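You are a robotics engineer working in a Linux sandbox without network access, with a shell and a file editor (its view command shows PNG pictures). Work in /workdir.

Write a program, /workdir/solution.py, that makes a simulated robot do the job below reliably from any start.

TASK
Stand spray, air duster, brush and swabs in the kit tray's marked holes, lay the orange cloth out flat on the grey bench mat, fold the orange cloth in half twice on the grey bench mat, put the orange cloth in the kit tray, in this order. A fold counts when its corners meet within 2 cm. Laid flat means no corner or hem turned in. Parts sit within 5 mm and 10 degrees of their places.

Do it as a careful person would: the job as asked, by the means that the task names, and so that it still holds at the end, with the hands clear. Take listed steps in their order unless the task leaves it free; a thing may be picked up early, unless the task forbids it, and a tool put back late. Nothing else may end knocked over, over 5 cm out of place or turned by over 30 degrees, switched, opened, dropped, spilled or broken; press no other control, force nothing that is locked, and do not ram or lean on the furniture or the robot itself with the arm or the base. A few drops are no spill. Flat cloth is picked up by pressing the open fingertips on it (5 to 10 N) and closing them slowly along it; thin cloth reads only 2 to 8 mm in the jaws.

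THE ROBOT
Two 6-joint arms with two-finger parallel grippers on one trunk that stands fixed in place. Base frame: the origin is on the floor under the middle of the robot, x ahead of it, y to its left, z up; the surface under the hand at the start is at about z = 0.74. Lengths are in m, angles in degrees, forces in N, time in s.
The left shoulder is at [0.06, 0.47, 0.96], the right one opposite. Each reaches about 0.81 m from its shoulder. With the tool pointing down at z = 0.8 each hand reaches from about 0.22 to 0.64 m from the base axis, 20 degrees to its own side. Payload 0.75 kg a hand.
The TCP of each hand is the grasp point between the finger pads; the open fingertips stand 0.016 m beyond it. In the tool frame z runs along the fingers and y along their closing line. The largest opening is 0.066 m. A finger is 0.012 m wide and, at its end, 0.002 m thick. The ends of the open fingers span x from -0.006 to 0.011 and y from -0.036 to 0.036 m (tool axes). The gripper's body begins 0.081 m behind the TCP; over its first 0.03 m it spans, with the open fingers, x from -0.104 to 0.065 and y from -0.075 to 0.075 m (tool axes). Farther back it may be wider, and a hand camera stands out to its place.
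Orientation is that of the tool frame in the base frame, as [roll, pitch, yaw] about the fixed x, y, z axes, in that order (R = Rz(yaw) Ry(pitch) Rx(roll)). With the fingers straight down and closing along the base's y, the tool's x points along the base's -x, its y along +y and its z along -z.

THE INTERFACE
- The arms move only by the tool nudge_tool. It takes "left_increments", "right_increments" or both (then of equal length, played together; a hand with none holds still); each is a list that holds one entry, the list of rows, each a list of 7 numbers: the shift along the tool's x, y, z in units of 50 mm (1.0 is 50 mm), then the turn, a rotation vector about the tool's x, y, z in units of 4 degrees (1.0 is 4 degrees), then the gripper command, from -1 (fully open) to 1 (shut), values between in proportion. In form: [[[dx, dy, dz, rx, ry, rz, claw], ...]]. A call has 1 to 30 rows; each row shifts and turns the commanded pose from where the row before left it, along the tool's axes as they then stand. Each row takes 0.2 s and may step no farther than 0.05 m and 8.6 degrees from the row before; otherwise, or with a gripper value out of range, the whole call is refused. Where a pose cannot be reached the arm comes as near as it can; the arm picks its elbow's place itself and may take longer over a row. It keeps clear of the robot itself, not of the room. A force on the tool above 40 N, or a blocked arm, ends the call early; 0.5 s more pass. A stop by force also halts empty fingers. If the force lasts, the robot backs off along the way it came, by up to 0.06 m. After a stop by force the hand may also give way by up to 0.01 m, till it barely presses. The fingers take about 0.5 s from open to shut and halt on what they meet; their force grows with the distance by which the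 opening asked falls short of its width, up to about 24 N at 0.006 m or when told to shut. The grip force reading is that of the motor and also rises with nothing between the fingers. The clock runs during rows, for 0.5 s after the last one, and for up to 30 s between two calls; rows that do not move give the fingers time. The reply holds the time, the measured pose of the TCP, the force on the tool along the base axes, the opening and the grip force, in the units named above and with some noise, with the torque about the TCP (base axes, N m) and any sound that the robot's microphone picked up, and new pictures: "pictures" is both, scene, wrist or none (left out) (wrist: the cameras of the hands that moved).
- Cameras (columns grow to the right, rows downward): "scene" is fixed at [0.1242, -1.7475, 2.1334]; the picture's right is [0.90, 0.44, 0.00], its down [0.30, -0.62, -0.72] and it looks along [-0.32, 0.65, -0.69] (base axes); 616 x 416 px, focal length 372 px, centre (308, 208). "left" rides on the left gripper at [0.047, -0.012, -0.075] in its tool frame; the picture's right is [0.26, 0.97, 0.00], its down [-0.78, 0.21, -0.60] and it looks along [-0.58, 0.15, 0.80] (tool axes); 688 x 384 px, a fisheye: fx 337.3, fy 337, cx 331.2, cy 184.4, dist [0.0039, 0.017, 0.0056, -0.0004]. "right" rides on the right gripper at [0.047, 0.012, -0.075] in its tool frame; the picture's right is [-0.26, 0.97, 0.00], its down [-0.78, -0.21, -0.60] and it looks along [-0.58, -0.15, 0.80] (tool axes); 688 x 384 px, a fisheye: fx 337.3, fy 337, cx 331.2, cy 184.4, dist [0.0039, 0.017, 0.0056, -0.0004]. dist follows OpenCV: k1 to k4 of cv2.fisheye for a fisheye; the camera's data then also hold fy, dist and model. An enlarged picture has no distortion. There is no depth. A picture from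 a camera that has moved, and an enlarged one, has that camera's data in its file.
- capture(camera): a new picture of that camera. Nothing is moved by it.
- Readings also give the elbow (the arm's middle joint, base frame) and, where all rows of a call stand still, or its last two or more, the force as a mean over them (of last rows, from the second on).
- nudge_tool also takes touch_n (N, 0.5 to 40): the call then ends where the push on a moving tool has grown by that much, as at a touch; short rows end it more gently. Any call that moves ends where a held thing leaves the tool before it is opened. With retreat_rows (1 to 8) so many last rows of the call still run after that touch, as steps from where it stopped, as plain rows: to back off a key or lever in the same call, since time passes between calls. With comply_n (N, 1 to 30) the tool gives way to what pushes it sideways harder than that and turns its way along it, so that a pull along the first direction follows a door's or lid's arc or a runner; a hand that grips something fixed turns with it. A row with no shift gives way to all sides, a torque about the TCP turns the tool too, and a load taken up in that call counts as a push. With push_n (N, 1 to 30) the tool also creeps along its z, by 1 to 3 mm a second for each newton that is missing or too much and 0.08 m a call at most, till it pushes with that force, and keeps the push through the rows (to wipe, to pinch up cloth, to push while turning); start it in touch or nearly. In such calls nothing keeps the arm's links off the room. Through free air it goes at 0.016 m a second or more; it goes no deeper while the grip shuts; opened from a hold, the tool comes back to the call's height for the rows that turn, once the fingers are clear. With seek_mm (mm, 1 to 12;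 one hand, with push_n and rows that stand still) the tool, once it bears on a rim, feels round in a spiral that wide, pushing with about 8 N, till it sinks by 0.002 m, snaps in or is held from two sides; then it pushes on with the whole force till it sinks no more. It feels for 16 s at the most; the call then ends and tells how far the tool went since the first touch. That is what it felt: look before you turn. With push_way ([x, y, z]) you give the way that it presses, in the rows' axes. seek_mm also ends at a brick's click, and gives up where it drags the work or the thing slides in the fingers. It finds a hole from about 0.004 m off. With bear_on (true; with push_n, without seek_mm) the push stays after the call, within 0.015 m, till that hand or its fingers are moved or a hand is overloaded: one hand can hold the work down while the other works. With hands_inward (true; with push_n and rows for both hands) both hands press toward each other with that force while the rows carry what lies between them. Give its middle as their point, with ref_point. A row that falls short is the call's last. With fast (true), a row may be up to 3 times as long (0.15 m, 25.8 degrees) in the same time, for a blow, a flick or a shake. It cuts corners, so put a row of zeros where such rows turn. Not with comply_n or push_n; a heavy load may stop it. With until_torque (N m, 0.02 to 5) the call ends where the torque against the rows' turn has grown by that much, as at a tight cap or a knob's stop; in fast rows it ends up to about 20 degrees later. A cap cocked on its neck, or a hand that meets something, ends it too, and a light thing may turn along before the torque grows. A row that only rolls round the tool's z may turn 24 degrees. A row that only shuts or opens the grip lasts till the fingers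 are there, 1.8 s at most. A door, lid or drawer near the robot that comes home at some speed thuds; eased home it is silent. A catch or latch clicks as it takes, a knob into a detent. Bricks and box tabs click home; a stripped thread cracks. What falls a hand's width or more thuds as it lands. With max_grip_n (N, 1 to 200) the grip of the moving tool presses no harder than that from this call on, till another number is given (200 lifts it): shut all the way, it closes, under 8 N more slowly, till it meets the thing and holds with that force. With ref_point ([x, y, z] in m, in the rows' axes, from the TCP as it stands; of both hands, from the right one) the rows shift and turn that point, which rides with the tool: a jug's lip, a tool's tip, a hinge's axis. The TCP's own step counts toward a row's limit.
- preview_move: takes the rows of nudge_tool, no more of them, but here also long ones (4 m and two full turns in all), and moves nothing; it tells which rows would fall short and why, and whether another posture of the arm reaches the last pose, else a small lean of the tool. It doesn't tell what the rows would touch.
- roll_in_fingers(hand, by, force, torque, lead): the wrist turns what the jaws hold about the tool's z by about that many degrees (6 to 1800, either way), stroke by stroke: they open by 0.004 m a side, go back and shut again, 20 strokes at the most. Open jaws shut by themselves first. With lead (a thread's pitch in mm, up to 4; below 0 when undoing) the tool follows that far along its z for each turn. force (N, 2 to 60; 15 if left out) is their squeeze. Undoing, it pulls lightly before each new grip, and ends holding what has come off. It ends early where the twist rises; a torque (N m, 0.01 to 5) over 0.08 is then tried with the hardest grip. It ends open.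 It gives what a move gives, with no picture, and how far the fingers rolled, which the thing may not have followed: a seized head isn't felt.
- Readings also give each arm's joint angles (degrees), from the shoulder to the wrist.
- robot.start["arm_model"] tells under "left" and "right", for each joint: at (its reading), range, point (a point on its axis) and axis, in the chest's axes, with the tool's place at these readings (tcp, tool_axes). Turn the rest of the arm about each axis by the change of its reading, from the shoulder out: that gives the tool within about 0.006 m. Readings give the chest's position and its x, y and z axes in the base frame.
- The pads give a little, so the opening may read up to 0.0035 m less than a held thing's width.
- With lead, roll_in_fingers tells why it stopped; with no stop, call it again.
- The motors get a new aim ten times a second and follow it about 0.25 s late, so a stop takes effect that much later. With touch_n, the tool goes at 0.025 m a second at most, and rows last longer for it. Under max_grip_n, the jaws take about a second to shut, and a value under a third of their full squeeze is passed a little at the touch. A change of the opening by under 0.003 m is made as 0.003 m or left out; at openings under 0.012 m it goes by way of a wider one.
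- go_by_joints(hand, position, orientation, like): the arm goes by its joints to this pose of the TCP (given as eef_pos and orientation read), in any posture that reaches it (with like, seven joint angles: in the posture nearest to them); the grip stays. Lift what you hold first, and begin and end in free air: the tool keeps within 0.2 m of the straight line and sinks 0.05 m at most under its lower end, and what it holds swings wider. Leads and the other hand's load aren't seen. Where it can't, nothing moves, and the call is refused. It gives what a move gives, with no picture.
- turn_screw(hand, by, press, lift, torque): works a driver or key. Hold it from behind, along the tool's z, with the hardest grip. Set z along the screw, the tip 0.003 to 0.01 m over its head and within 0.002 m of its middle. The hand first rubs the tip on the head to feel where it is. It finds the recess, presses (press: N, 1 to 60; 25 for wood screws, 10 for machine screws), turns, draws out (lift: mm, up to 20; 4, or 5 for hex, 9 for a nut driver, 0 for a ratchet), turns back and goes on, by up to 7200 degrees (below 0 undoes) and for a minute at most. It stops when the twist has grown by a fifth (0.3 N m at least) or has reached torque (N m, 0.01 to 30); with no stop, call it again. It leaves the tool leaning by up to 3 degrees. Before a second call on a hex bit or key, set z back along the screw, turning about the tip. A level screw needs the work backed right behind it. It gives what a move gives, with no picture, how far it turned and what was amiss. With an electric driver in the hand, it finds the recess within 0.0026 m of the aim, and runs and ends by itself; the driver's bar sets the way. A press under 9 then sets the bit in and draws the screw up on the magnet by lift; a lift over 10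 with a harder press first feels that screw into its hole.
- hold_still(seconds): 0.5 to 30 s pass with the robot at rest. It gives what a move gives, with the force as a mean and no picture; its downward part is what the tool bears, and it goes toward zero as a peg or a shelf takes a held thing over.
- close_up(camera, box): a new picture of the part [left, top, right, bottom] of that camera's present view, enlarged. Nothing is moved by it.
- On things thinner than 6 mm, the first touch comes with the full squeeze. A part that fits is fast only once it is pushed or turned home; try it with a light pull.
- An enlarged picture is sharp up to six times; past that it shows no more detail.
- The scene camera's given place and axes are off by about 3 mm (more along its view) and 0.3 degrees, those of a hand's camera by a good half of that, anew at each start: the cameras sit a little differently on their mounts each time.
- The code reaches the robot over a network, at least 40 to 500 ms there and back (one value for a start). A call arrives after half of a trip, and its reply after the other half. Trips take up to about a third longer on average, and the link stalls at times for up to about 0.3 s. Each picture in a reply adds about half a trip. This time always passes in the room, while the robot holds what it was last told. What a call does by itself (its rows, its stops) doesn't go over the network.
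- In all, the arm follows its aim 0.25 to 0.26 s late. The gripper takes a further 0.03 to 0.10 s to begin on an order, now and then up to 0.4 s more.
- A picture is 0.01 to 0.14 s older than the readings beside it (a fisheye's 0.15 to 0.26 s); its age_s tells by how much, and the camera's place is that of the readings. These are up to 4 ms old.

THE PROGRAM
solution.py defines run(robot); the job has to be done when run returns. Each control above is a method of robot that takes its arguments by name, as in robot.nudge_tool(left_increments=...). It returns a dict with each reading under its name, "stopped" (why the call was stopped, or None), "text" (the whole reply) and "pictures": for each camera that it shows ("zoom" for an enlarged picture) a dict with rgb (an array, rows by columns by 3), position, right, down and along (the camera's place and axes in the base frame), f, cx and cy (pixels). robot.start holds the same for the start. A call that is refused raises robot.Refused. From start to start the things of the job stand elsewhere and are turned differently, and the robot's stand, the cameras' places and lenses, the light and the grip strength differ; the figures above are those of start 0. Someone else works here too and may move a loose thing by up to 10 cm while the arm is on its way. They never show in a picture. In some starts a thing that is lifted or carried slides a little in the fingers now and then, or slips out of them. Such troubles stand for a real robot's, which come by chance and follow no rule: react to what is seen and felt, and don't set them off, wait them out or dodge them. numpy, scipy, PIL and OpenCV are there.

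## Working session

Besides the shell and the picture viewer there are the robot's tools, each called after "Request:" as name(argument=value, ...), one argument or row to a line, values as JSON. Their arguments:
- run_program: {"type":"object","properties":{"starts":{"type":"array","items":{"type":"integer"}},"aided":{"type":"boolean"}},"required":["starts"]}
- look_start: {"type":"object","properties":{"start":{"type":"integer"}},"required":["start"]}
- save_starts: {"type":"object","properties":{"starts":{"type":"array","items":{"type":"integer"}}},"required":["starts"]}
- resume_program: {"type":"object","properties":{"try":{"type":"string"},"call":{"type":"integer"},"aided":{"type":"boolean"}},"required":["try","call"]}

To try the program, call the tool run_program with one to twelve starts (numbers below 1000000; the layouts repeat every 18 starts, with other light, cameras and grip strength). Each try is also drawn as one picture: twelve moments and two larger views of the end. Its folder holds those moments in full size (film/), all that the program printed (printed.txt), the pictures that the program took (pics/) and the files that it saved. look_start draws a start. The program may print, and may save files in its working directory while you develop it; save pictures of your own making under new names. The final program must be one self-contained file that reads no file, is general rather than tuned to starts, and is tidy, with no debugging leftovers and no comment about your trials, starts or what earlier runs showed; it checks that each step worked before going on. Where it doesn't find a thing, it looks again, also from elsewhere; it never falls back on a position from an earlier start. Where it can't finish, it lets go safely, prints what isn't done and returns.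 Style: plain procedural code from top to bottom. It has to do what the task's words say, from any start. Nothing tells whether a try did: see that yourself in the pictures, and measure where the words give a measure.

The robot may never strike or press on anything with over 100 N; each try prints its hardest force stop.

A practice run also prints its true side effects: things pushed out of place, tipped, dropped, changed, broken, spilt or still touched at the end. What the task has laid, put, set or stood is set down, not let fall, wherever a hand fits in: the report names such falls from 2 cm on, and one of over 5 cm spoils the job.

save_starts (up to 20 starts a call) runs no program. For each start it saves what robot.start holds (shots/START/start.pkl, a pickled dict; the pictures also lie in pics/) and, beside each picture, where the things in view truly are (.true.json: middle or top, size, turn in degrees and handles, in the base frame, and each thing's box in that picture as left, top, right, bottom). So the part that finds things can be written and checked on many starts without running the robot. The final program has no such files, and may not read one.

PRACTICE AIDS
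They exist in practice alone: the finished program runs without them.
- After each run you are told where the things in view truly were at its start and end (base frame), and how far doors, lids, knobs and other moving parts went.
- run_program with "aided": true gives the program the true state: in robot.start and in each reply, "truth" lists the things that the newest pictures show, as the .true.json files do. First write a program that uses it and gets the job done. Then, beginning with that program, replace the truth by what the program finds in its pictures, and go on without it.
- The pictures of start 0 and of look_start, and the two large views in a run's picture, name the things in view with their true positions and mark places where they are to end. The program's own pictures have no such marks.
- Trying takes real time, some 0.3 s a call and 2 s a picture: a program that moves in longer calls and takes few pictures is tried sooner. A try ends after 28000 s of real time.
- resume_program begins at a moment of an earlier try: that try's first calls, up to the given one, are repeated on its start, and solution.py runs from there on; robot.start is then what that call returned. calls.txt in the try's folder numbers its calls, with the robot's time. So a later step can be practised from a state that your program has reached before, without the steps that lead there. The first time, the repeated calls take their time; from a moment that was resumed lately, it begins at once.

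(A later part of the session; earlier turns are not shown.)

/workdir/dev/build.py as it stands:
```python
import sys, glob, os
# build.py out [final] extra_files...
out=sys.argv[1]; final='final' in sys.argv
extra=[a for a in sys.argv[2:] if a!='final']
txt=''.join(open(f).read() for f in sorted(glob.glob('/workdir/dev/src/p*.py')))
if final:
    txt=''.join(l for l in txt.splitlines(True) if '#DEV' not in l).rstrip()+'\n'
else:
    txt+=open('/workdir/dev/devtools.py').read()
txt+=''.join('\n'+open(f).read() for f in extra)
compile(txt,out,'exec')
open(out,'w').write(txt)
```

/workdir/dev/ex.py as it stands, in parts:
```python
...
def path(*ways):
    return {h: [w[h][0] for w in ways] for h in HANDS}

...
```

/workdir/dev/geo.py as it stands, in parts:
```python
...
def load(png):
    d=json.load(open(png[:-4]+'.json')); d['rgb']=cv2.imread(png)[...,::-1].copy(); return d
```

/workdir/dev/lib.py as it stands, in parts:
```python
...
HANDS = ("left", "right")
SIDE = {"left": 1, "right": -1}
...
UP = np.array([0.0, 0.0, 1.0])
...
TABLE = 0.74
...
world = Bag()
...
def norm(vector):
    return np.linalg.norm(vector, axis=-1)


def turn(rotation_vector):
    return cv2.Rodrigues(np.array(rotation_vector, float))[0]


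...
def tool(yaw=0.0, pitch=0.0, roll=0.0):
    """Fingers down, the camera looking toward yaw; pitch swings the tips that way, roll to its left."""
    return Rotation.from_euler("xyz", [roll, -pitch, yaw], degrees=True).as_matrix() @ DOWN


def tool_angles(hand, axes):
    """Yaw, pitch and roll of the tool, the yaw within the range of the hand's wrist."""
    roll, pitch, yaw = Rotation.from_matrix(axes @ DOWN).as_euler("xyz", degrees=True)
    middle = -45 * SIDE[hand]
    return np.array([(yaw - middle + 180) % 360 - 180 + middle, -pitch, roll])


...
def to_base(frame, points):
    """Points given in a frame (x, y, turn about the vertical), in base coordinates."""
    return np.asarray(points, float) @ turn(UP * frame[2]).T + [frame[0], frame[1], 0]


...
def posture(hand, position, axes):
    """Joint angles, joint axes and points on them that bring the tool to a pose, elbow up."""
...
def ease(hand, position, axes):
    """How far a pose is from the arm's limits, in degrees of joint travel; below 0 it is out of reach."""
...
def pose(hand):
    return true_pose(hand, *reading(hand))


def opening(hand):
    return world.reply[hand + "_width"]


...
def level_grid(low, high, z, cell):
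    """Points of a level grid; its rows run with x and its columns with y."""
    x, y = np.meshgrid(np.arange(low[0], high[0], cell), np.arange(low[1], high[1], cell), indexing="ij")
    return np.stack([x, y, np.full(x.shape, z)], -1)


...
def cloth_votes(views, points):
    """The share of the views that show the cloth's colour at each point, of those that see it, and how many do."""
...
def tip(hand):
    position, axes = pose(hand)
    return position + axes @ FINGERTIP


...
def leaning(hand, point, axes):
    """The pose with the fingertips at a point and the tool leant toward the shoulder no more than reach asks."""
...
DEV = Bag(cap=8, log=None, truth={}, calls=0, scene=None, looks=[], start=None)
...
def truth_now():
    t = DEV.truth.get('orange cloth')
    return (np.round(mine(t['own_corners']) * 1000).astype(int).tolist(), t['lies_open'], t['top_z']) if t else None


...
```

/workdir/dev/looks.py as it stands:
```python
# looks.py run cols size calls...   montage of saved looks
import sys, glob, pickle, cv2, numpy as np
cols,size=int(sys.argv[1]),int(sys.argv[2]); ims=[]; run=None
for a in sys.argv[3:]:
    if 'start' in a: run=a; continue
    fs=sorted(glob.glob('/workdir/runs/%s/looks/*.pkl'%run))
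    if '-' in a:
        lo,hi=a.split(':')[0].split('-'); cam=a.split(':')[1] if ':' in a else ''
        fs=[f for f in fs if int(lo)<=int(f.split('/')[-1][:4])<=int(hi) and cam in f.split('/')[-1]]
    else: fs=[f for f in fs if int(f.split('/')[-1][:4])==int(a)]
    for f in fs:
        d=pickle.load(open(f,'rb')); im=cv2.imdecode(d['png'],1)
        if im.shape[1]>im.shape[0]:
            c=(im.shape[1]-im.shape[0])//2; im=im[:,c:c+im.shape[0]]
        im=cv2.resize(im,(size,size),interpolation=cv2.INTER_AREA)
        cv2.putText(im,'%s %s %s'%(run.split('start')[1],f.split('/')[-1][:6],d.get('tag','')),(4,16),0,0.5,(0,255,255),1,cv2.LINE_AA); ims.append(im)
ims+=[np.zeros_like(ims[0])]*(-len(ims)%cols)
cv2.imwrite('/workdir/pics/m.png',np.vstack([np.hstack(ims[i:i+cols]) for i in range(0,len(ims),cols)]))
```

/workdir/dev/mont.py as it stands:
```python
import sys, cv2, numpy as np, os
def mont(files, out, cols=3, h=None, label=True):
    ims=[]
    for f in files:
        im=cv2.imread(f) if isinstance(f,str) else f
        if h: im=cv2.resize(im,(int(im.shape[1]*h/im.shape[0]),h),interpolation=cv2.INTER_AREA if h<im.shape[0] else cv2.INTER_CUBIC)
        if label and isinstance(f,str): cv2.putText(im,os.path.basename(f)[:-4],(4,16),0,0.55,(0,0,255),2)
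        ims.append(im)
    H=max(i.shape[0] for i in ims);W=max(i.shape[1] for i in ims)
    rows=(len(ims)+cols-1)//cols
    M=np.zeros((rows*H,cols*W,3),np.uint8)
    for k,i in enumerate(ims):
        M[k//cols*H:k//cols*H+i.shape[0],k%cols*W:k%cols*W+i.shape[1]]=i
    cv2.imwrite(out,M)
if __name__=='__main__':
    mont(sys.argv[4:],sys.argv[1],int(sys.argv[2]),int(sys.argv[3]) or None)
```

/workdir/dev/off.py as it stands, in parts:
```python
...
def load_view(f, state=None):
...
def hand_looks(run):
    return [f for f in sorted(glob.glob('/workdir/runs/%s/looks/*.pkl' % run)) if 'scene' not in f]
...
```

View /workdir/pics/m.png

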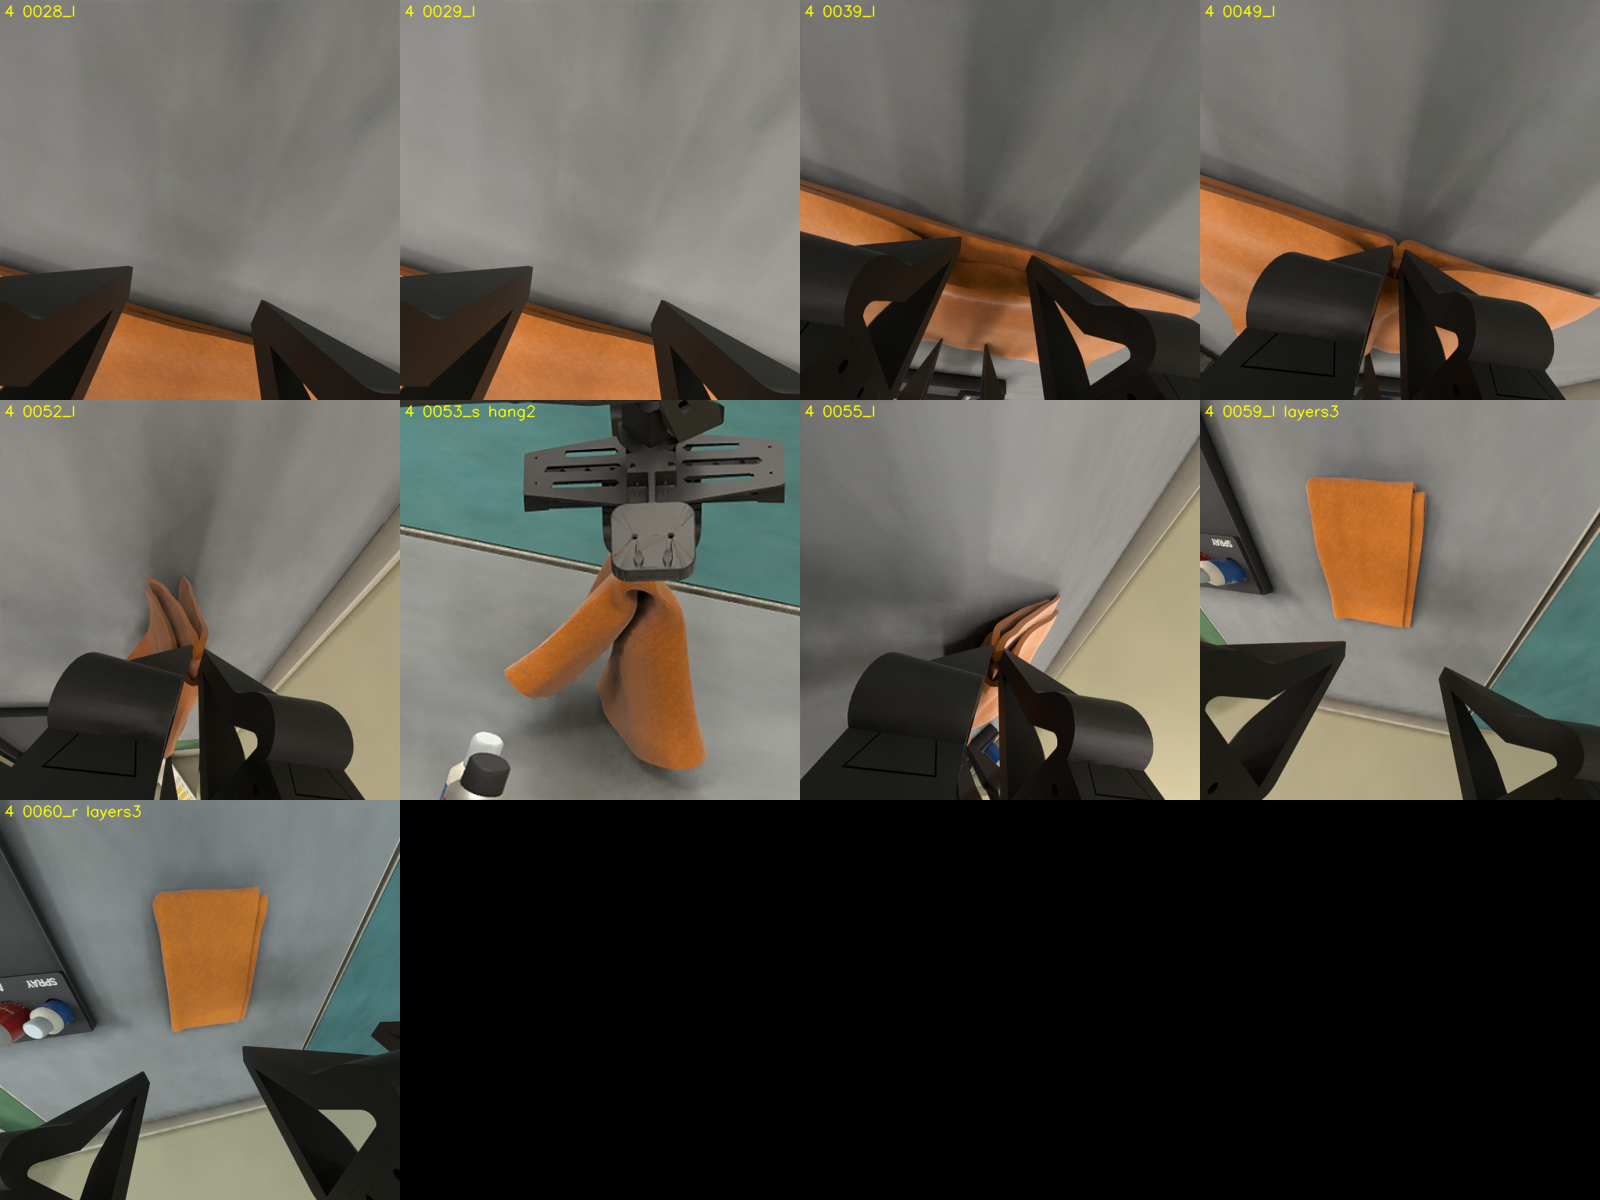

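```bash
cd /workdir; cat > dev/tips.py <<'EOF'
import sys,glob,pickle; sys.path.insert(0,'/workdir/dev')
from off import *
for run in sys.argv[1:]:
    print(run)
    last=None
    for f in sorted(glob.glob('/workdir/runs/%s*/looks/*.pkl'%run)):
        d=pickle.load(open(f,'rb')); world.error=d['state']['error']; world.reply=d['reply']; world.tray=d['state']['tray']; world.mat=d['state']['mat']; DEV.truth=d['truth']; DEV.offline=True
        row=[(tip(h)*1000).round().astype(int).tolist() for h in HANDS]
        if row!=last and min(row[0][2],row[1][2])<960: print(f.split('/')[-1][:6],row,'span',round(norm(tip('left')-tip('right'))*1000),[round(opening(h),4) for h in HANDS],truth_now()[0])
        last=row
EOF
python3 dev/tips.py 051 053 055; grep -h "hem\|half" runs/053*/log.txt | cut -c1-120
```

```text
051
0010_l [[396, 179, 795], [432, -88, 1097]] span 405 [0.0439, 0.0658] [[246, 134, 756], [247, 130, 748], [565, 118, 744], [563, 136, 743]]
0014_l [[397, 178, 796], [406, 7, 745]] span 179 [0.0439, 0.0468] [[246, 134, 756], [247, 130, 748], [565, 118, 744], [563, 136, 743]]
0016_l [[397, 178, 797], [406, 7, 745]] span 179 [0.0439, 0.0468] [[246, 134, 756], [247, 130, 748], [565, 118, 744], [563, 136, 743]]
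0020_l [[397, 178, 797], [404, 4, 745]] span 182 [0.0439, 0.0468] [[246, 134, 756], [247, 130, 748], [565, 118, 744], [563, 136, 743]]
0022_l [[397, 178, 797], [402, 1, 745]] span 185 [0.0439, 0.0468] [[246, 135, 755], [247, 130, 748], [565, 118, 743], [561, 137, 743]]
0024_l [[397, 178, 797], [401, -2, 745]] span 188 [0.0439, 0.0468] [[247, 135, 755], [248, 130, 748], [564, 118, 743], [559, 136, 743]]
0026_l [[397, 178, 797], [400, -6, 745]] span 191 [0.0439, 0.0468] [[248, 135, 756], [249, 130, 748], [563, 119, 743], [557, 134, 744]]
0033_l [[404, 135, 750], [400, -6, 745]] span 141 [0.0439, 0.0468] [[248, 135, 756], [249, 130, 748], [563, 119, 743], [557, 134, 744]]
0035_l [[403, 122, 749], [400, -6, 745]] span 128 [0.0439, 0.0468] [[249, 136, 755], [249, 130, 748], [563, 119, 743], [554, 135, 744]]
0041_l [[403, 121, 744], [400, -7, 745]] span 128 [0.0439, 0.0468] [[249, 136, 755], [249, 130, 748], [563, 119, 743], [554, 134, 744]]
0048_l [[406, 120, 744], [401, -6, 745]] span 126 [0.0036, 0.0043] [[265, 136, 754], [267, 134, 748], [551, 124, 743], [547, 131, 746]]
0052_l [[519, 104, 921], [519, -25, 922]] span 129 [0.0036, 0.0041] [[494, 109, 785], [501, 104, 780], [534, 86, 777], [549, 101, 792]]
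0055_l [[340, 106, 769], [340, -27, 767]] span 134 [0.0036, 0.0043] [[457, 113, 743], [474, 108, 743], [484, 100, 747], [479, 111, 754]]
053
0010_l [[396, 179, 794], [431, -88, 1097]] span 405 [0.0439, 0.0658] [[246, 134, 756], [247, 130, 748], [565, 118, 744], [563, 136, 743]]
0014_l [[396, 178, 796], [407, 5, 745]] span 181 [0.0439, 0.0497] [[246, 134, 756], [247, 130, 748], [565, 118, 744], [563, 136, 743]]
0016_l [[397, 178, 797], [404, 1, 745]] span 184 [0.0439, 0.0497] [[246, 135, 755], [247, 130, 748], [565, 118, 743], [562, 137, 743]]
0018_l [[397, 178, 797], [401, -8, 745]] span 193 [0.0439, 0.0497] [[249, 135, 756], [249, 130, 749], [563, 119, 743], [556, 134, 744]]
0020_l [[397, 178, 797], [401, -9, 745]] span 194 [0.0439, 0.0499] [[249, 134, 756], [249, 130, 749], [562, 119, 743], [556, 133, 744]]
0022_l [[397, 178, 797], [401, -10, 745]] span 195 [0.0439, 0.0497] [[249, 134, 756], [249, 130, 749], [562, 119, 743], [555, 133, 744]]
0030_l [[404, 131, 750], [401, -11, 745]] span 142 [0.0439, 0.0497] [[250, 133, 756], [250, 130, 749], [562, 119, 743], [554, 133, 745]]
0032_l [[404, 117, 749], [401, -11, 745]] span 128 [0.0437, 0.0497] [[251, 134, 755], [250, 130, 749], [562, 119, 743], [551, 134, 745]]
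0036_l [[404, 117, 744], [401, -11, 745]] span 128 [0.0437, 0.0497] [[252, 134, 755], [250, 130, 749], [562, 119, 743], [550, 134, 745]]
0045_l [[406, 114, 744], [404, -15, 750]] span 129 [0.0041, 0.0079] [[263, 127, 755], [267, 128, 749], [552, 122, 743], [538, 132, 747]]
0049_l [[537, 102, 910], [538, -25, 910]] span 127 [0.0041, 0.0077] [[511, 112, 773], [517, 108, 769], [544, 112, 765], [548, 125, 790]]
0052_l [[353, 106, 763], [355, -26, 759]] span 132 [0.0041, 0.0079] [[478, 117, 743], [487, 110, 743], [499, 111, 750], [489, 120, 756]]
0065_l [[359, 91, 753], [359, -11, 751]] span 102 [0.0199, 0.0202] [[476, 113, 743], [463, 112, 748], [464, 112, 755], [444, 119, 759]]
055
0018_l [[394, 181, 796], [432, -88, 1098]] span 406 [0.0439, 0.0658] [[258, 136, 755], [257, 131, 748], [571, 110, 743], [576, 119, 746]]
0022_l [[395, 180, 797], [405, 7, 745]] span 181 [0.0439, 0.0497] [[258, 136, 755], [257, 131, 748], [571, 110, 743], [576, 119, 746]]
0024_l [[395, 180, 798], [404, 4, 745]] span 184 [0.0439, 0.0499] [[258, 136, 755], [257, 131, 748], [571, 110, 743], [576, 119, 746]]
0026_l [[395, 180, 798], [402, -8, 745]] span 195 [0.0439, 0.0497] [[261, 134, 756], [257, 130, 750], [571, 110, 743], [575, 121, 746]]
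0028_l [[395, 180, 798], [402, -10, 745]] span 197 [0.0439, 0.0497] [[262, 133, 755], [258, 130, 750], [571, 110, 743], [574, 121, 746]]
0039_l [[403, 118, 744], [402, -11, 745]] span 129 [0.0439, 0.0497] [[263, 132, 755], [258, 129, 750], [571, 110, 743], [571, 122, 746]]
0049_l [[404, 115, 744], [404, -17, 748]] span 132 [0.0055, 0.0041] [[279, 128, 756], [280, 130, 750], [566, 114, 743], [564, 123, 747]]
0052_l [[560, 111, 909], [560, -27, 910]] span 137 [0.005, 0.0041] [[531, 103, 785], [531, 112, 784], [577, 114, 749], [587, 107, 755]]
0055_l [[379, 107, 770], [377, -33, 758]] span 141 [0.0048, 0.0043] [[498, 95, 743], [509, 111, 743], [542, 114, 743], [541, 98, 749]]
[10 438] hem [1.5, 3.0, 3.0, 2.5, 2.5, 2.5, 2.5, 2.5, 2.5]
[14 445] hem [3.0, 3.0, 3.0, 3.0, 2.5, 2.5, 2.5, 2.5, 2.5]
[16 446] hem [0.5, 0.5, 0.5, 0.5, 0.0, 0.0, 0.0, 0.0, 0.0]
[18 448] hem [-9.0, -9.0, -9.5, -9.5, -10.0, -10.5, -11.0, -11.0, -11.0]
[20 449] hem [-9.5, -10.0, -10.0, -10.5, -11.0, -11.5, -12.0, -12.5, -12.5]
[22 450] hem [-10.5, -11.0, -11.0, -11.5, -11.5, -12.0, -13.0, -13.0, -13.0]
[46 475] half 0.0684
```

```bash
cd /workdir; cat > dev/an37.py <<'EOF'
import sys; sys.path.insert(0,'/workdir/dev')
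from off import *
world.error={h:np.zeros(17) for h in HANDS}
for y in (0.08,0.11,0.135):
  for xl in (8,-15,-25,-35):
    out=[]
    for x,z in ((-0.1,.91),(-0.065,.875),(0.04,.785),(0.085,.76)):
      fr=(0.42,y,-np.pi/2); row=[]
      for hand,hold in (('left',tool(-90,xl)),('right',tool(90,8))):
        p=to_base(fr,(x,SIDE[hand]*.1465,z)); ax=turn(UP*fr[2])@hold
        l=leaning(hand,p,ax); a=l[1][:,2]
        row.append('%s tr %3.0f xl %3.0f e%3.0f J5 %2.0f'%(hand[0],np.degrees(np.arctan2(a[1],-a[2])),np.degrees(np.arcsin(a[0])),ease(hand,*l),posture(hand,*l).angles[4]))
      out.append(row)
    print(y,xl,'hang',out[0],'end',out[-1])
EOF
python3 dev/an37.py; grep -h -A1 "SEEN\|FLAT\|FOLDED\|STROKE\|hems" runs/042_start15/log.txt | grep -v "^--\|stroke \[\|TEXT" | cut -c1-220 | head -50
```

```text
0.08 8 hang ['l tr  -6 xl   2 e  5 J5 86', 'r tr  27 xl  16 e  2 J5 61'] end ['l tr -24 xl  16 e  3 J5 48', 'r tr  -0 xl   8 e 24 J5 54']
0.08 -15 hang ['l tr   0 xl  15 e 13 J5 70', 'r tr  27 xl  16 e  2 J5 61'] end ['l tr -13 xl  28 e  2 J5 48', 'r tr  -0 xl   8 e 24 J5 54']
0.08 -25 hang ['l tr   0 xl  25 e 20 J5 56', 'r tr  27 xl  16 e  2 J5 61'] end ['l tr -10 xl  35 e  3 J5 45', 'r tr  -0 xl   8 e 24 J5 54']
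0.08 -35 hang ['l tr   0 xl  35 e 25 J5 44', 'r tr  27 xl  16 e  2 J5 61'] end ['l tr  -7 xl  42 e  3 J5 44', 'r tr  -0 xl   8 e 24 J5 54']
0.11 8 hang ['l tr  -4 xl  -1 e  4 J5 91', 'r tr  37 xl  19 e  5 J5 47'] end ['l tr -19 xl  13 e  2 J5 56', 'r tr  -0 xl   8 e 19 J5 60']
0.11 -15 hang ['l tr   0 xl  15 e 17 J5 67', 'r tr  37 xl  19 e  5 J5 47'] end ['l tr  -8 xl  24 e  4 J5 54', 'r tr  -0 xl   8 e 19 J5 60']
0.11 -25 hang ['l tr   0 xl  25 e 23 J5 53', 'r tr  37 xl  19 e  5 J5 47'] end ['l tr  -4 xl  30 e  4 J5 53', 'r tr  -0 xl   8 e 19 J5 60']
0.11 -35 hang ['l tr   0 xl  35 e 26 J5 41', 'r tr  37 xl  19 e  5 J5 47'] end ['l tr   0 xl  35 e  3 J5 53', 'r tr  -0 xl   8 e 19 J5 60']
0.135 8 hang ['l tr  -2 xl  -4 e  3 J5 97', 'r tr  43 xl  20 e  3 J5 42'] end ['l tr -16 xl  10 e  3 J5 60', 'r tr  -0 xl   8 e 14 J5 65']
0.135 -15 hang ['l tr   0 xl  15 e 19 J5 65', 'r tr  43 xl  20 e  3 J5 42'] end ['l tr  -4 xl  20 e  2 J5 61', 'r tr  -0 xl   8 e 14 J5 65']
0.135 -25 hang ['l tr   0 xl  25 e 25 J5 50', 'r tr  43 xl  20 e  3 J5 42'] end ['l tr   0 xl  25 e  4 J5 59', 'r tr  -0 xl   8 e 14 J5 65']
0.135 -35 hang ['l tr   0 xl  35 e 23 J5 38', 'r tr  43 xl  20 e  3 J5 42'] end ['l tr   0 xl  35 e  9 J5 47', 'r tr  -0 xl   8 e 14 J5 65']
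[284 383] SEEN cover 0.28 mid [408, 101] sides [142, 135, 167, 179] diag [230, 207] bends [17, 7, 49, 103] dent 49 bulge 31 turn 15 
[284 383]   TRUE 0.29 top 0.804 sides [115, 42, 199, 160] diag [132, 157] [[304, 163, 745], [374, 72, 743], [348, 39, 775], [459, 204, 743]] SPREAD 199
[284 383] hems [(0.232, [[0.397, -0.009], [0.466, 0.212]]), (0.228, [[0.307, 0.171], [0.397, -0.009]]), (0.193, [[0.397, -0.009], [0.443, 0.208]])] 0.1818 (26, True, 0.12172418623829628, [([0.466, 0.186], 45), ([0.387, 0
[291 395] down [('left', array([-0.3969,  3.7344,  2.963 ]), np.float64(8.8)), ('right', array([0.0628, 0.9891, 8.0433]), np.float64(9.2))]
[302 427] SEEN cover 0.79 mid [443, 122] sides [255, 298, 265, 273] diag [359, 411] bends [12, 71, 70, 83] dent 36 bulge 34 turn 6 
[302 427]   TRUE 0.78 top 0.774 sides [288, 241, 302, 262] diag [413, 361] [[286, 246, 748], [360, -33, 755], [601, -22, 744], [547, 275, 743]] 
[302 427] hems [(0.343, [[0.602, -0.021], [0.549, 0.274]]), (0.315, [[0.288, 0.245], [0.364, -0.031]]), (0.309, [[0.549, 0.274], [0.288, 0.245]])] 0.2818 (-12, False, 0.14120509743199938, [([0.318, 0.239], -90), ([0.37, 
[310 439] down [('left', array([0.2264, 1.1514, 0.8608]), np.float64(10.8)), ('right', array([ 0.5335, -0.2051,  1.3283]), np.float64(9.0))]
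[328 472] SEEN cover 0.95 mid [411, 131] sides [287, 314, 291, 306] diag [423, 424] bends [110, 69, 68, 73] dent 7 bulge 15 turn 0 PART
[328 472]   TRUE 0.94 top 0.768 sides [309, 287, 315, 293] diag [427, 425] [[257, 284, 743], [263, -25, 756], [550, -28, 743], [550, 287, 743]] 
[331 474] SEEN cover 0.95 mid [411, 131] sides [287, 314, 291, 306] diag [423, 424] bends [107, 69, 67, 74] dent 7 bulge 15 turn 0 
[331 474]   TRUE 0.94 top 0.768 sides [309, 287, 315, 293] diag [427, 425] [[257, 284, 743], [263, -25, 756], [550, -28, 743], [550, 287, 743]] 
[331 474] STROKE [([0.279, 0.264], [0.23, 0.272], [0.0, -20.0, 0.0]), ([0.283, -0.004], [0.231, -0.013], [0.0, -20.0, 0.0])]
[348 497] SEEN cover 0.87 mid [393, 130] sides [249, 314, 287, 313] diag [407, 417] bends [92, 76, 74, 92] dent 4 bulge 10 turn -2 PART
[348 497]   TRUE 0.98 top 0.753 sides [304, 311, 316, 317] diag [436, 447] [[216, 284, 745], [198, -19, 753], [508, -39, 743], [533, 276, 743]] 
[351 500] SEEN cover 1.00 mid [373, 127] sides [311, 316, 316, 305] diag [447, 435] bends [70, 73, 75, 84] dent 15 bulge 11 turn -3 
[351 500]   TRUE 0.98 top 0.753 sides [304, 311, 316, 317] diag [436, 447] [[216, 284, 745], [198, -19, 753], [508, -39, 743], [533, 276, 743]] 
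[351 500] hems [(0.371, [[0.534, 0.277], [0.219, 0.285]]), (0.367, [[0.508, -0.039], [0.534, 0.277]]), (0.357, [[0.198, -0.017], [0.508, -0.039]])] 0.3018 (8, False, 0.12618597493062936, [([0.247, 0.267], -120), ([0.212,
[358 514] down [('left', array([-1.3102, -0.6798,  3.7666]), np.float64(12.4)), ('right', array([1.6649, 0.0425, 3.1967]), np.float64(12.8))]
[370 550] SEEN cover 0.93 mid [408, 127] sides [293, 313, 287, 300] diag [407, 436] bends [70, 73, 71, 67] dent 6 bulge 8 turn 0 PART
[370 550]   TRUE 0.92 top 0.76 sides [304, 293, 312, 288] diag [438, 409] [[253, 282, 743], [266, -22, 746], [559, -32, 744], [541, 280, 743]] 
[373 552] SEEN cover 0.93 mid [408, 128] sides [293, 314, 286, 301] diag [408, 436] bends [76, 73, 73, 67] dent 6 bulge 8 turn 0 
[373 552]   TRUE 0.92 top 0.76 sides [304, 293, 312, 288] diag [438, 409] [[253, 282, 743], [266, -22, 746], [559, -32, 744], [541, 280, 743]] 
[373 552] STROKE [([0.275, 0.264], [0.249, 0.276], [0.0, -10.0, 0.0]), ([0.285, -0.0], [0.241, -0.011], [0.0, -20.0, 0.0])]
[389 574] SEEN cover 0.93 mid [399, 126] sides [273, 313, 296, 319] diag [419, 431] bends [93, 75, 74, 94] dent 4 bulge 8 turn -1 PART
[389 574]   TRUE 0.99 top 0.748 sides [315, 314, 315, 314] diag [444, 446] [[226, 284, 744], [219, -31, 748], [533, -36, 743], [540, 279, 743]] 
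[392 576] SEEN cover 1.02 mid [385, 124] sides [313, 315, 313, 313] diag [445, 442] bends [78, 67, 79, 78] dent 4 bulge 9 turn -1 
[392 576]   TRUE 0.99 top 0.748 sides [315, 314, 315, 314] diag [444, 446] [[226, 284, 744], [219, -31, 748], [533, -36, 743], [540, 279, 743]] 
[392 576] hems [(0.37, [[0.229, 0.284], [0.221, -0.029]]), (0.37, [[0.542, 0.28], [0.229, 0.284]]), (0.363, [[0.534, -0.035], [0.542, 0.28]])] 0.3222 (3, False, 0.1271399326675371, [([0.255, 0.264], -120), ([0.241, -0.00
[398 588] down [('left', array([-0.082 ,  0.3194,  2.6942]), np.float64(16.5)), ('right', array([-0.8416, -1.0633,  2.4769]), np.float64(12.7))]
[409 614] SEEN cover 0.96 mid [402, 130] sides [282, 315, 310, 297] diag [413, 437] bends [91, 74, 78, 70] dent 10 bulge 10 turn -2 PART
[409 614]   TRUE 0.94 top 0.762 sides [300, 283, 314, 313] diag [440, 414] [[237, 281, 743], [260, -18, 746], [542, -37, 744], [550, 277, 743]] 
[412 616] SEEN cover 0.96 mid [402, 130] sides [284, 313, 311, 294] diag [412, 437] bends [82, 73, 77, 70] dent 9 bulge 11 turn -2 
[412 616]   TRUE 0.94 top 0.762 sides [300, 283, 314, 313] diag [440, 414] [[237, 281, 743], [260, -18, 746], [542, -37, 744], [550, 277, 743]] 
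[412 616] hems [(0.367, [[0.543, -0.036], [0.551, 0.279]]), (0.36, [[0.551, 0.279], [0.241, 0.28]]), (0.329, [[0.262, -0.015], [0.543, -0.036]])] 0.2926 (-3, False, 0.14951391778359585, [([0.271, 0.276], -75), ([0.286, -
[420 629] down [('left', array([-1.4685,  2.2572,  2.4037]), np.float64(13.4)), ('right', array([ 4.3549, -1.6693,  2.249 ]), np.float64(11.4))]
[431 659] SEEN cover 0.87 mid [404, 123] sides [255, 317, 282, 322] diag [415, 420] bends [136, 76, 75, 94] dent 11 bulge 12 turn -4 PART
[431 659]   TRUE 0.86 top 0.775 sides [309, 257, 316, 285] diag [416, 411] [[264, 284, 743], [256, -25, 752], [512, -51, 743], [548, 263, 743]] 
[434 662] SEEN cover 0.87 mid [405, 123] sides [256, 317, 282, 315] diag [410, 420] bends [108, 74, 70, 94] dent 12 bulge 12 turn -5 
[434 662]   TRUE 0.86 top 0.775 sides [309, 257, 316, 285] diag [416, 411] [[264, 284, 743], [256, -25, 752], [512, -51, 743], [548, 263, 743]] 
[434 662] STROKE [([0.284, 0.269], [0.26, 0.276], [0.0, -10.0, 0.0]), ([0.279, -0.009], [0.233, -0.009], [0.0, -20.0, 0.0])]
[449 682] SEEN cover 0.90 mid [396, 122] sides [255, 317, 297, 336] diag [420, 433] bends [155, 79, 80, 130] dent 21 bulge 13 turn -1 PART
[449 682]   TRUE 0.89 top 0.77 sides [308, 257, 317, 293] diag [424, 407] [[249, 282, 743], [257, -26, 743], [513, -51, 743], [541, 265, 743]] 
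[452 685] SEEN cover 0.90 mid [396, 123] sides [256, 317, 300, 308] diag [406, 429] bends [72, 77, 75, 84] dent 6 bulge 12 turn -4 
[452 685]   TRUE 0.89 top 0.77 sides [308, 257, 317, 293] diag [424, 407] [[249, 282, 743], [257, -26, 743], [513, -51, 743], [541, 265, 743]] 
```

```bash
cd /workdir; cat dev/off.py | head -40; grep -n "def cloth_votes" -A28 dev/src/*.py | cut -d- -f3- ; grep -n "^def look(" -A22 dev/src/p30_look.py | cut -d- -f2-; grep -n "^def park" -A16 dev/src/*.py | cut -d- -f3-; cat dev/r_cloth.py
```

```text
import os, sys, glob, pickle
os.system('cd /workdir && python3 dev/build.py dev/lib.py')
sys.path.insert(0, '/workdir/dev')
from lib import *
import lib
from mont import mont
DEV.offline = True
def raw(f):
    d = pickle.load(open(f, 'rb')); d['picture']['rgb'] = cv2.imdecode(d['png'], 1)[..., ::-1].copy(); return d
def load_view(f, state=None):
    d = raw(f)
    st = d['state']
    if state is not None: st = dict(st, error=state[0], mat=state[1], tray=state[2])
    if st.get('cast') is None: st.pop('cast', 0)
    for k, v in st.items(): setattr(world, k, v)
    world.reply = d['reply']; DEV.truth = d['truth']
    v = make_view(d['camera'], d['picture']); v.name = os.path.basename(f)[:-4]; v.raw = d['picture']['rgb']; v.tag = d['tag']
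    return v
def hand_looks(run):
    return [f for f in sorted(glob.glob('/workdir/runs/%s/looks/*.pkl' % run)) if 'scene' not in f]
def survey_views(run):
    st = pickle.load(open('/workdir/runs/%s/cal.pkl' % run, 'rb'))
    V = [load_view(f, st) for f in hand_looks(run)[:14]]
    world.cast = {hand: np.median([mat_colour(view) for view in V if view.hand == hand], 0) for hand in HANDS}
    return V
def bgr(v): return np.ascontiguousarray(v.raw[..., ::-1])
def dots(im, v, P, col=(0, 0, 255), r=1):
    for u in project(v, np.asarray(P).reshape(-1, 3)):
        if abs(u).max() < 5000: cv2.circle(im, (int(round(u[0] * 16)), int(round(u[1] * 16))), int(r * 16), col, -1, cv2.LINE_AA, 4)
TRUE = {'spray': 'screen spray bottle', 'air duster': 'air duster can', 'brush': 'keyboard brush', 'swabs': 'swab tube'}
dev/src/p45_room.py:30:def cloth_votes(views, points):
    """The share of the views that show the cloth's colour at each point, of those that see it, and how many do."""
    seen = orange = 0.0
    for view in views:
        pixels = project(view, points)
        clear = sample(view.clear, pixels) > 0.99
        seen, orange = seen + clear, orange + (clear & (sample(tint(view, "cloth"), pixels) > 1))
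    return orange / np.maximum(seen, 1), seen


def map_heap(views):
    """Notes, level by level, how far each place on the mat is from the cloth."""
    reach = np.add(MAT_HALF, 0.1)
    world.heap, filled = [], True
    for height in (0.004, 0.018, 0.032, 0.046):
        grid = to_base(world.mat, level_grid(-reach, reach, TABLE + height, HEAP_CELL))
        filled = cv2.morphologyEx((filled & (cloth_votes(views, grid)[0] > 0.55)).astype(np.uint8),
                                  cv2.MORPH_OPEN, np.ones((2, 2))) > 0
        distances = cv2.distanceTransform((~filled).astype(np.uint8), cv2.DIST_L2, 3) * HEAP_CELL
        world.heap.append((TABLE + height + 0.016, np.minimum(distances, 1)))


def box_distance(points, low, high):
    return norm(np.maximum(np.maximum(np.subtract(low, points), points - high), 0))


def cloth_distance(points):
    cells = (to_frame(world.mat, points)[..., :2] + np.add(MAT_HALF, 0.1)) / HEAP_CELL
    distance = np.ones(points.shape[:-1])
9:def look(hand, box=WIDE):
    """An enlarged picture from a hand's camera, with the camera's true place."""
    picture = world.robot.close_up(camera=hand, box=[float(edge) for edge in box])["pictures"]["zoom"]
    return make_view(hand, picture)


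def make_view(hand, picture):
    left, _, right = np.linalg.svd(np.column_stack([picture["right"], picture["down"], picture["along"]]))
    view = Bag(hand=hand, f=picture["f"], centre=np.array([picture["cx"], picture["cy"]]) - 0.5,
               read=(np.array(picture["position"], float), left @ right), tool=reading(hand),
               arm=posture(hand, *reading(hand)), play=np.zeros(6), marks=[], tints={})
    view.rgb = cv2.GaussianBlur(np.asarray(picture["rgb"], np.float32), (0, 0), 0.7)
    logs = np.log(view.rgb + 12)
    view.grey, view.light = view.rgb.mean(2), logs.mean(2)
    view.blueness = logs[..., 2] - logs[..., 0]
    view.greenness = logs[..., 1] - (logs[..., 0] + logs[..., 2]) / 2
    fingers = np.zeros(view.grey.shape, np.uint8)
    view.position, view.axes = view.read
    for side in (-1, 1):
        corners = view.tool[0] + ((FINGER + [0, opening(hand) / 2, 0]) * [1, side, 1]) @ view.tool[1].T
        cv2.fillConvexPoly(fingers, cv2.convexHull(np.round(project(view, corners)).astype(np.int32)), 1)
    view.clear = (cv2.distanceTransform(1 - fingers, cv2.DIST_L2, 3) > 0.035 * view.f).astype(np.float32)
    place_view(view)
dev/src/p45_room.py:133:def park(*hands):
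    """Takes empty hands up and aside."""
    paths = {}
    for hand in hands:
        position, axes = pose(hand)
        paths[hand] = [(at_height(position, max(position[2], 0.93)), axes), mirrored(hand, 0.32, 0.30, 1.04, -35, 12, 0)]
    move(paths, 0.045, rest=1)


def make_way(hand):
    """Has the other hand out of this one's way."""
    if pose(OTHER[hand])[0][1] * SIDE[OTHER[hand]] < 0.28:
        park(OTHER[hand])


def run(robot):
    resumed(robot)
    stock()
    try:
        put_cloth_away()
    except Failed as e:
        print('FAILED', e); log('FAILED', e)
```

```bash
cd /workdir; cat > dev/an38.py <<'EOF'
import sys; sys.path.insert(0,'/workdir/dev')
from off import *
fs=hand_looks('042_start15')
fs=[f for f in fs if 385<int(f.split('/')[-1][:4])<393]
ims=[]
for f in fs:
    v=load_view(f)
    g=level_grid((0.05,-0.3),(0.9,0.55),TABLE,0.005)
    s=cloth_votes([v],g)[1]>0
    print(v.name,v.position.round(3),tool_angles(v.hand,pose(v.hand)[1]).round())
    for y in (-0.04,0.13,0.29):
        m=s&(abs(g[...,1]-y)<0.003); print('  y',y,g[m][:,0].min().round(3),g[m][:,0].max().round(3))
    for x in (0.25,0.4,0.58):
        m=s&(abs(g[...,0]-x)<0.003); print('  x',x,*( (g[m][:,1].min().round(3),g[m][:,1].max().round(3)) if m.any() else ()))
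EOF
python3 dev/an38.py; python3 dev/looks.py 4 400 042_start15 386-392
```

```text
0388_left [0.396 0.244 1.204] [-9. 11. -8.]
  y -0.04 0.26 0.895
  y 0.13 0.26 0.895
  y 0.29 0.255 0.895
  x 0.25
  x 0.4 -0.3 0.55
  x 0.58 -0.3 0.55
0389_right [ 0.382 -0.079  1.177] [ 7. 15. 22.]
  y -0.04 0.265 0.895
  y 0.13 0.255 0.895
  y 0.29 0.245 0.895
  x 0.25 0.195 0.55
  x 0.4 -0.235 0.55
  x 0.58 -0.3 0.55
0391_left [0.356 0.248 1.229] [-9. 10. -9.]
  y -0.04 0.195 0.895
  y 0.13 0.195 0.895
  y 0.29 0.195 0.895
  x 0.25 -0.275 0.495
  x 0.4 -0.3 0.55
  x 0.58 -0.3 0.55
0392_right [ 0.348 -0.088  1.202] [ 8. 12. 20.]
  y -0.04 0.2 0.895
  y 0.13 0.19 0.895
  y 0.29 0.18 0.895
  x 0.25 -0.19 0.55
  x 0.4 -0.3 0.55
  x 0.58 -0.3 0.55
```

View /workdir/pics/m.png

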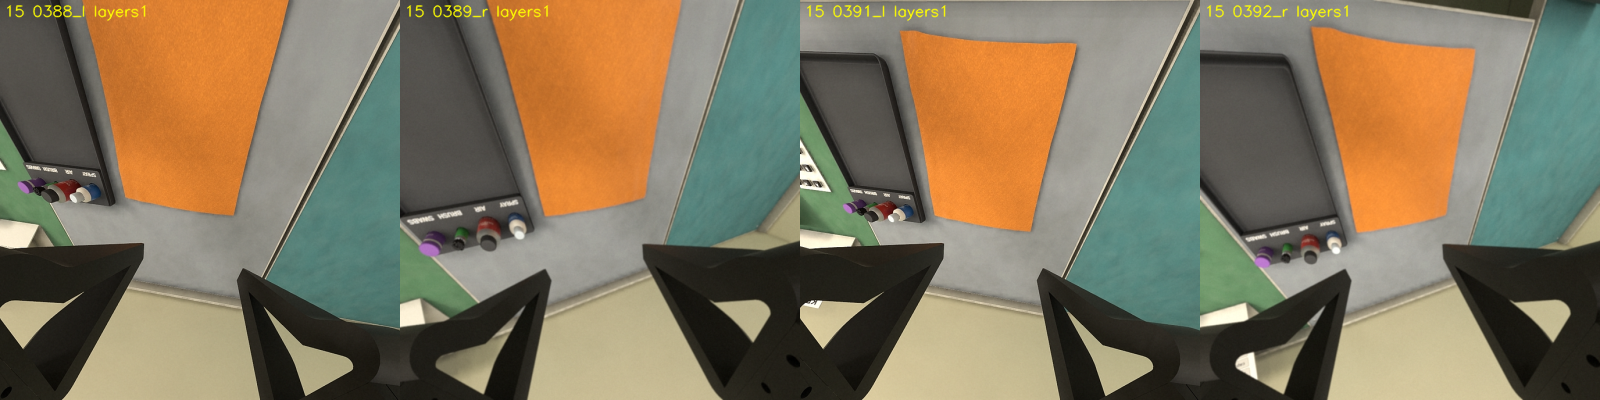

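```bash
cd /workdir; for s in 17 12 9; do echo == $s; grep -h "TRUE\|FLAT\|FOLDED\|STROKE\|hems\|MISSED\|fetch\|FAILED" runs/042_start$s/log.txt | awk '!(/TRUE/ && seen[$3 $4 $5 $6 $7 $8 $9 $10 $11]++)' | sed -E 's/hems \[(\([^)]*\)), (\([^)]*\)).*\] ([0-9.]+|-1) /hems \1 \2 -> \3 /' | cut -c1-230 | awk '/FLAT/{f=1} f' | head -22; done
```

```text
== 17
[356 476] FLAT
[375 521]   TRUE 0.51 top 0.779 sides [316, 6, 314, 11] diag [317, 314] [[584, 126, 751], [268, 134, 748], [267, 128, 743], [581, 115, 743]] 
[375 521] hems (0.375, [[0.265, -0.018], [0.584, -0.01]]) (0.367, [[0.585, 0.128], [0.269, 0.135]]) -> 0.3293 (-92, False, 0.1428461046707879, [([0.275, 0.01], 0), ([0.566, 0.018], 30)])
[395 564]   TRUE 0.53 top 0.762 sides [316, 29, 317, 57] diag [343, 289] [[385, -136, 750], [394, 180, 748], [383, 207, 743], [434, -106, 743]] 
[398 566] hems (0.37, [[0.434, -0.104], [0.383, 0.207]]) (0.269, [[0.246, 0.186], [0.262, -0.118]]) -> 0.3261 (-9, True, 0.1527053378609704, [([0.357, 0.193], -75), ([0.404, -0.1], 105)])
[424 627]   TRUE 0.62 top 0.784 sides [313, 37, 293, 297] diag [342, 296] [[595, -149, 754], [652, 159, 743], [633, 191, 762], [376, 51, 743]] 
[424 627] FAILED the orange cloth could not be laid out flat
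== 12
[257 365] FLAT
[281 416]   TRUE 0.52 top 0.758 sides [317, 15, 318, 18] diag [330, 304] [[586, 117, 751], [270, 136, 753], [256, 130, 745], [574, 130, 743]] 
[281 416] hems (0.364, [[0.262, -0.018], [0.58, -0.024]]) (0.324, [[0.589, 0.115], [0.259, 0.13]]) -> 0.3225 (-89, False, 0.14489759902959287, [([0.274, 0.008], 15), ([0.566, 0.002], 15)])
[298 459]   TRUE 0.53 top 0.765 sides [317, 28, 315, 65] diag [343, 287] [[375, -168, 749], [395, 148, 752], [386, 175, 746], [432, -137, 745]] 
[301 462] hems (0.365, [[0.431, -0.136], [0.386, 0.175]]) (0.274, [[0.252, 0.155], [0.252, -0.151]]) -> 0.3214 (-9, True, 0.14967489677456358, [([0.358, 0.163], -75), ([0.403, -0.128], 90)])
[319 506]   TRUE 0.92 top 0.77 sides [318, 279, 308, 289] diag [420, 425] [[338, -162, 743], [339, 156, 743], [618, 151, 746], [627, -157, 743]] 
[319 506] STROKE [([0.357, 0.137], [0.276, 0.14], [0.0, -10.0, 0.0]), ([0.358, -0.143], [0.279, -0.147], [0.0, -10.0, 0.0])]
[336 529]   TRUE 1.0 top 0.748 sides [314, 316, 316, 315] diag [448, 444] [[258, -161, 743], [263, 153, 743], [579, 151, 746], [573, -165, 744]] 
[339 531] FLAT
[358 582]   TRUE 0.52 top 0.759 sides [318, 21, 316, 12] diag [306, 327] [[270, 137, 747], [587, 116, 749], [576, 134, 743], [260, 130, 743]] 
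[358 582] hems (0.373, [[0.262, -0.019], [0.581, -0.021]]) (0.324, [[0.589, 0.115], [0.271, 0.138]]) -> 0.3273 (-89, False, 0.14294515228543453, [([0.272, 0.011], 0), ([0.563, 0.005], 30)])
[378 631]   TRUE 0.49 top 0.769 sides [314, 55, 315, 22] diag [294, 333] [[393, 155, 746], [387, -159, 745], [437, -136, 743], [382, 174, 743]] 
[381 634] hems (0.363, [[0.437, -0.134], [0.38, 0.174]]) (0.251, [[0.248, 0.142], [0.262, -0.143]]) -> 0.3195 (-9, True, 0.14474866509187215, [([0.362, 0.152], -90), ([0.407, -0.128], 105)])
[408 696]   TRUE 0.49 top 0.766 sides [308, 20, 206, 276] diag [299, 194] [[626, 145, 743], [620, -163, 763], [638, -154, 748], [451, -68, 755]] 
[408 696] hems (0.325, [[0.624, 0.146], [0.407, -0.047]]) (0.261, [[0.643, -0.144], [0.624, 0.146]]) -> 0.2848 (46, False, 0.1298399259037603, [([0.61, 0.12], 15), ([0.439, -0.045], 30)])
[426 743]   TRUE 0.94 top 0.775 sides [279, 317, 315, 306] diag [431, 430] [[261, 158, 754], [540, 167, 743], [563, -149, 745], [248, -148, 754]] 
[429 746] FAILED the orange cloth could not be laid out flat
== 9
[314 431] FLAT
[333 476]   TRUE 0.5 top 0.772 sides [11, 316, 4, 317] diag [315, 318] [[266, 134, 746], [265, 123, 743], [581, 121, 743], [583, 125, 749]] 
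[333 476] FOLDED1
[366 547]   TRUE 0.27 top 0.79 sides [64, 22, 29, 19] diag [42, 51] [[405, 131, 744], [459, 97, 745], [439, 107, 751], [411, 113, 760]] SPREAD 64
[366 547] hems (0.194, [[0.286, 0.108], [0.438, -0.039]]) (0.193, [[0.458, 0.093], [0.286, 0.108]]) -> 0.1372 (49, True, 0.12148673088423914, [([0.436, 0.083], 30), ([0.314, -0.024], -105)])
[385 588]   TRUE 0.28 top 0.788 sides [52, 195, 45, 202] diag [246, 151] [[416, -21, 755], [458, 9, 748], [635, 92, 743], [593, 76, 745]] SPREAD 246
[385 588] hems (0.244, [[0.638, 0.091], [0.423, -0.021]]) (0.235, [[0.423, -0.021], [0.629, -0.1]]) -> 0.1924 (56, False, 0.13404766553127595, [([0.616, 0.069], -60), ([0.443, -0.047], 30)])
[406 631]   TRUE 0.32 top 0.784 sides [196, 232, 101, 215] diag [296, 134] [[275, -107, 750], [436, 4, 768], [295, 188, 746], [340, 98, 759]] SPREAD 296
[406 631] hems (0.269, [[0.456, -0.057], [0.299, 0.187]]) (0.253, [[0.276, -0.104], [0.463, 0.116]]) -> 0.2314 (-26, False, 0.13248062309151626, [([0.321, 0.165], -90), ([0.43, -0.057], -45)])
[446 708]   TRUE 0.3 top 0.788 sides [45, 303, 93, 251] diag [337, 221] [[427, -119, 743], [439, -76, 767], [299, 193, 748], [305, 100, 747]] SPREAD 337
[446 708] hems (0.292, [[0.428, -0.118], [0.3, 0.189]]) (0.28, [[0.436, -0.079], [0.3, 0.189]]) -> 0.2324 (-15, True, 0.12778456736548452, [([0.322, 0.155], -120), ([0.396, -0.114], 105)])
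[465 755]   TRUE 0.31 top 0.79 sides [204, 291, 92, 249] diag [307, 199] [[624, -104, 743], [432, -36, 743], [600, 202, 748], [541, 131, 780]] SPREAD 307
[465 755] FAILED the orange cloth could not be laid out flat
```

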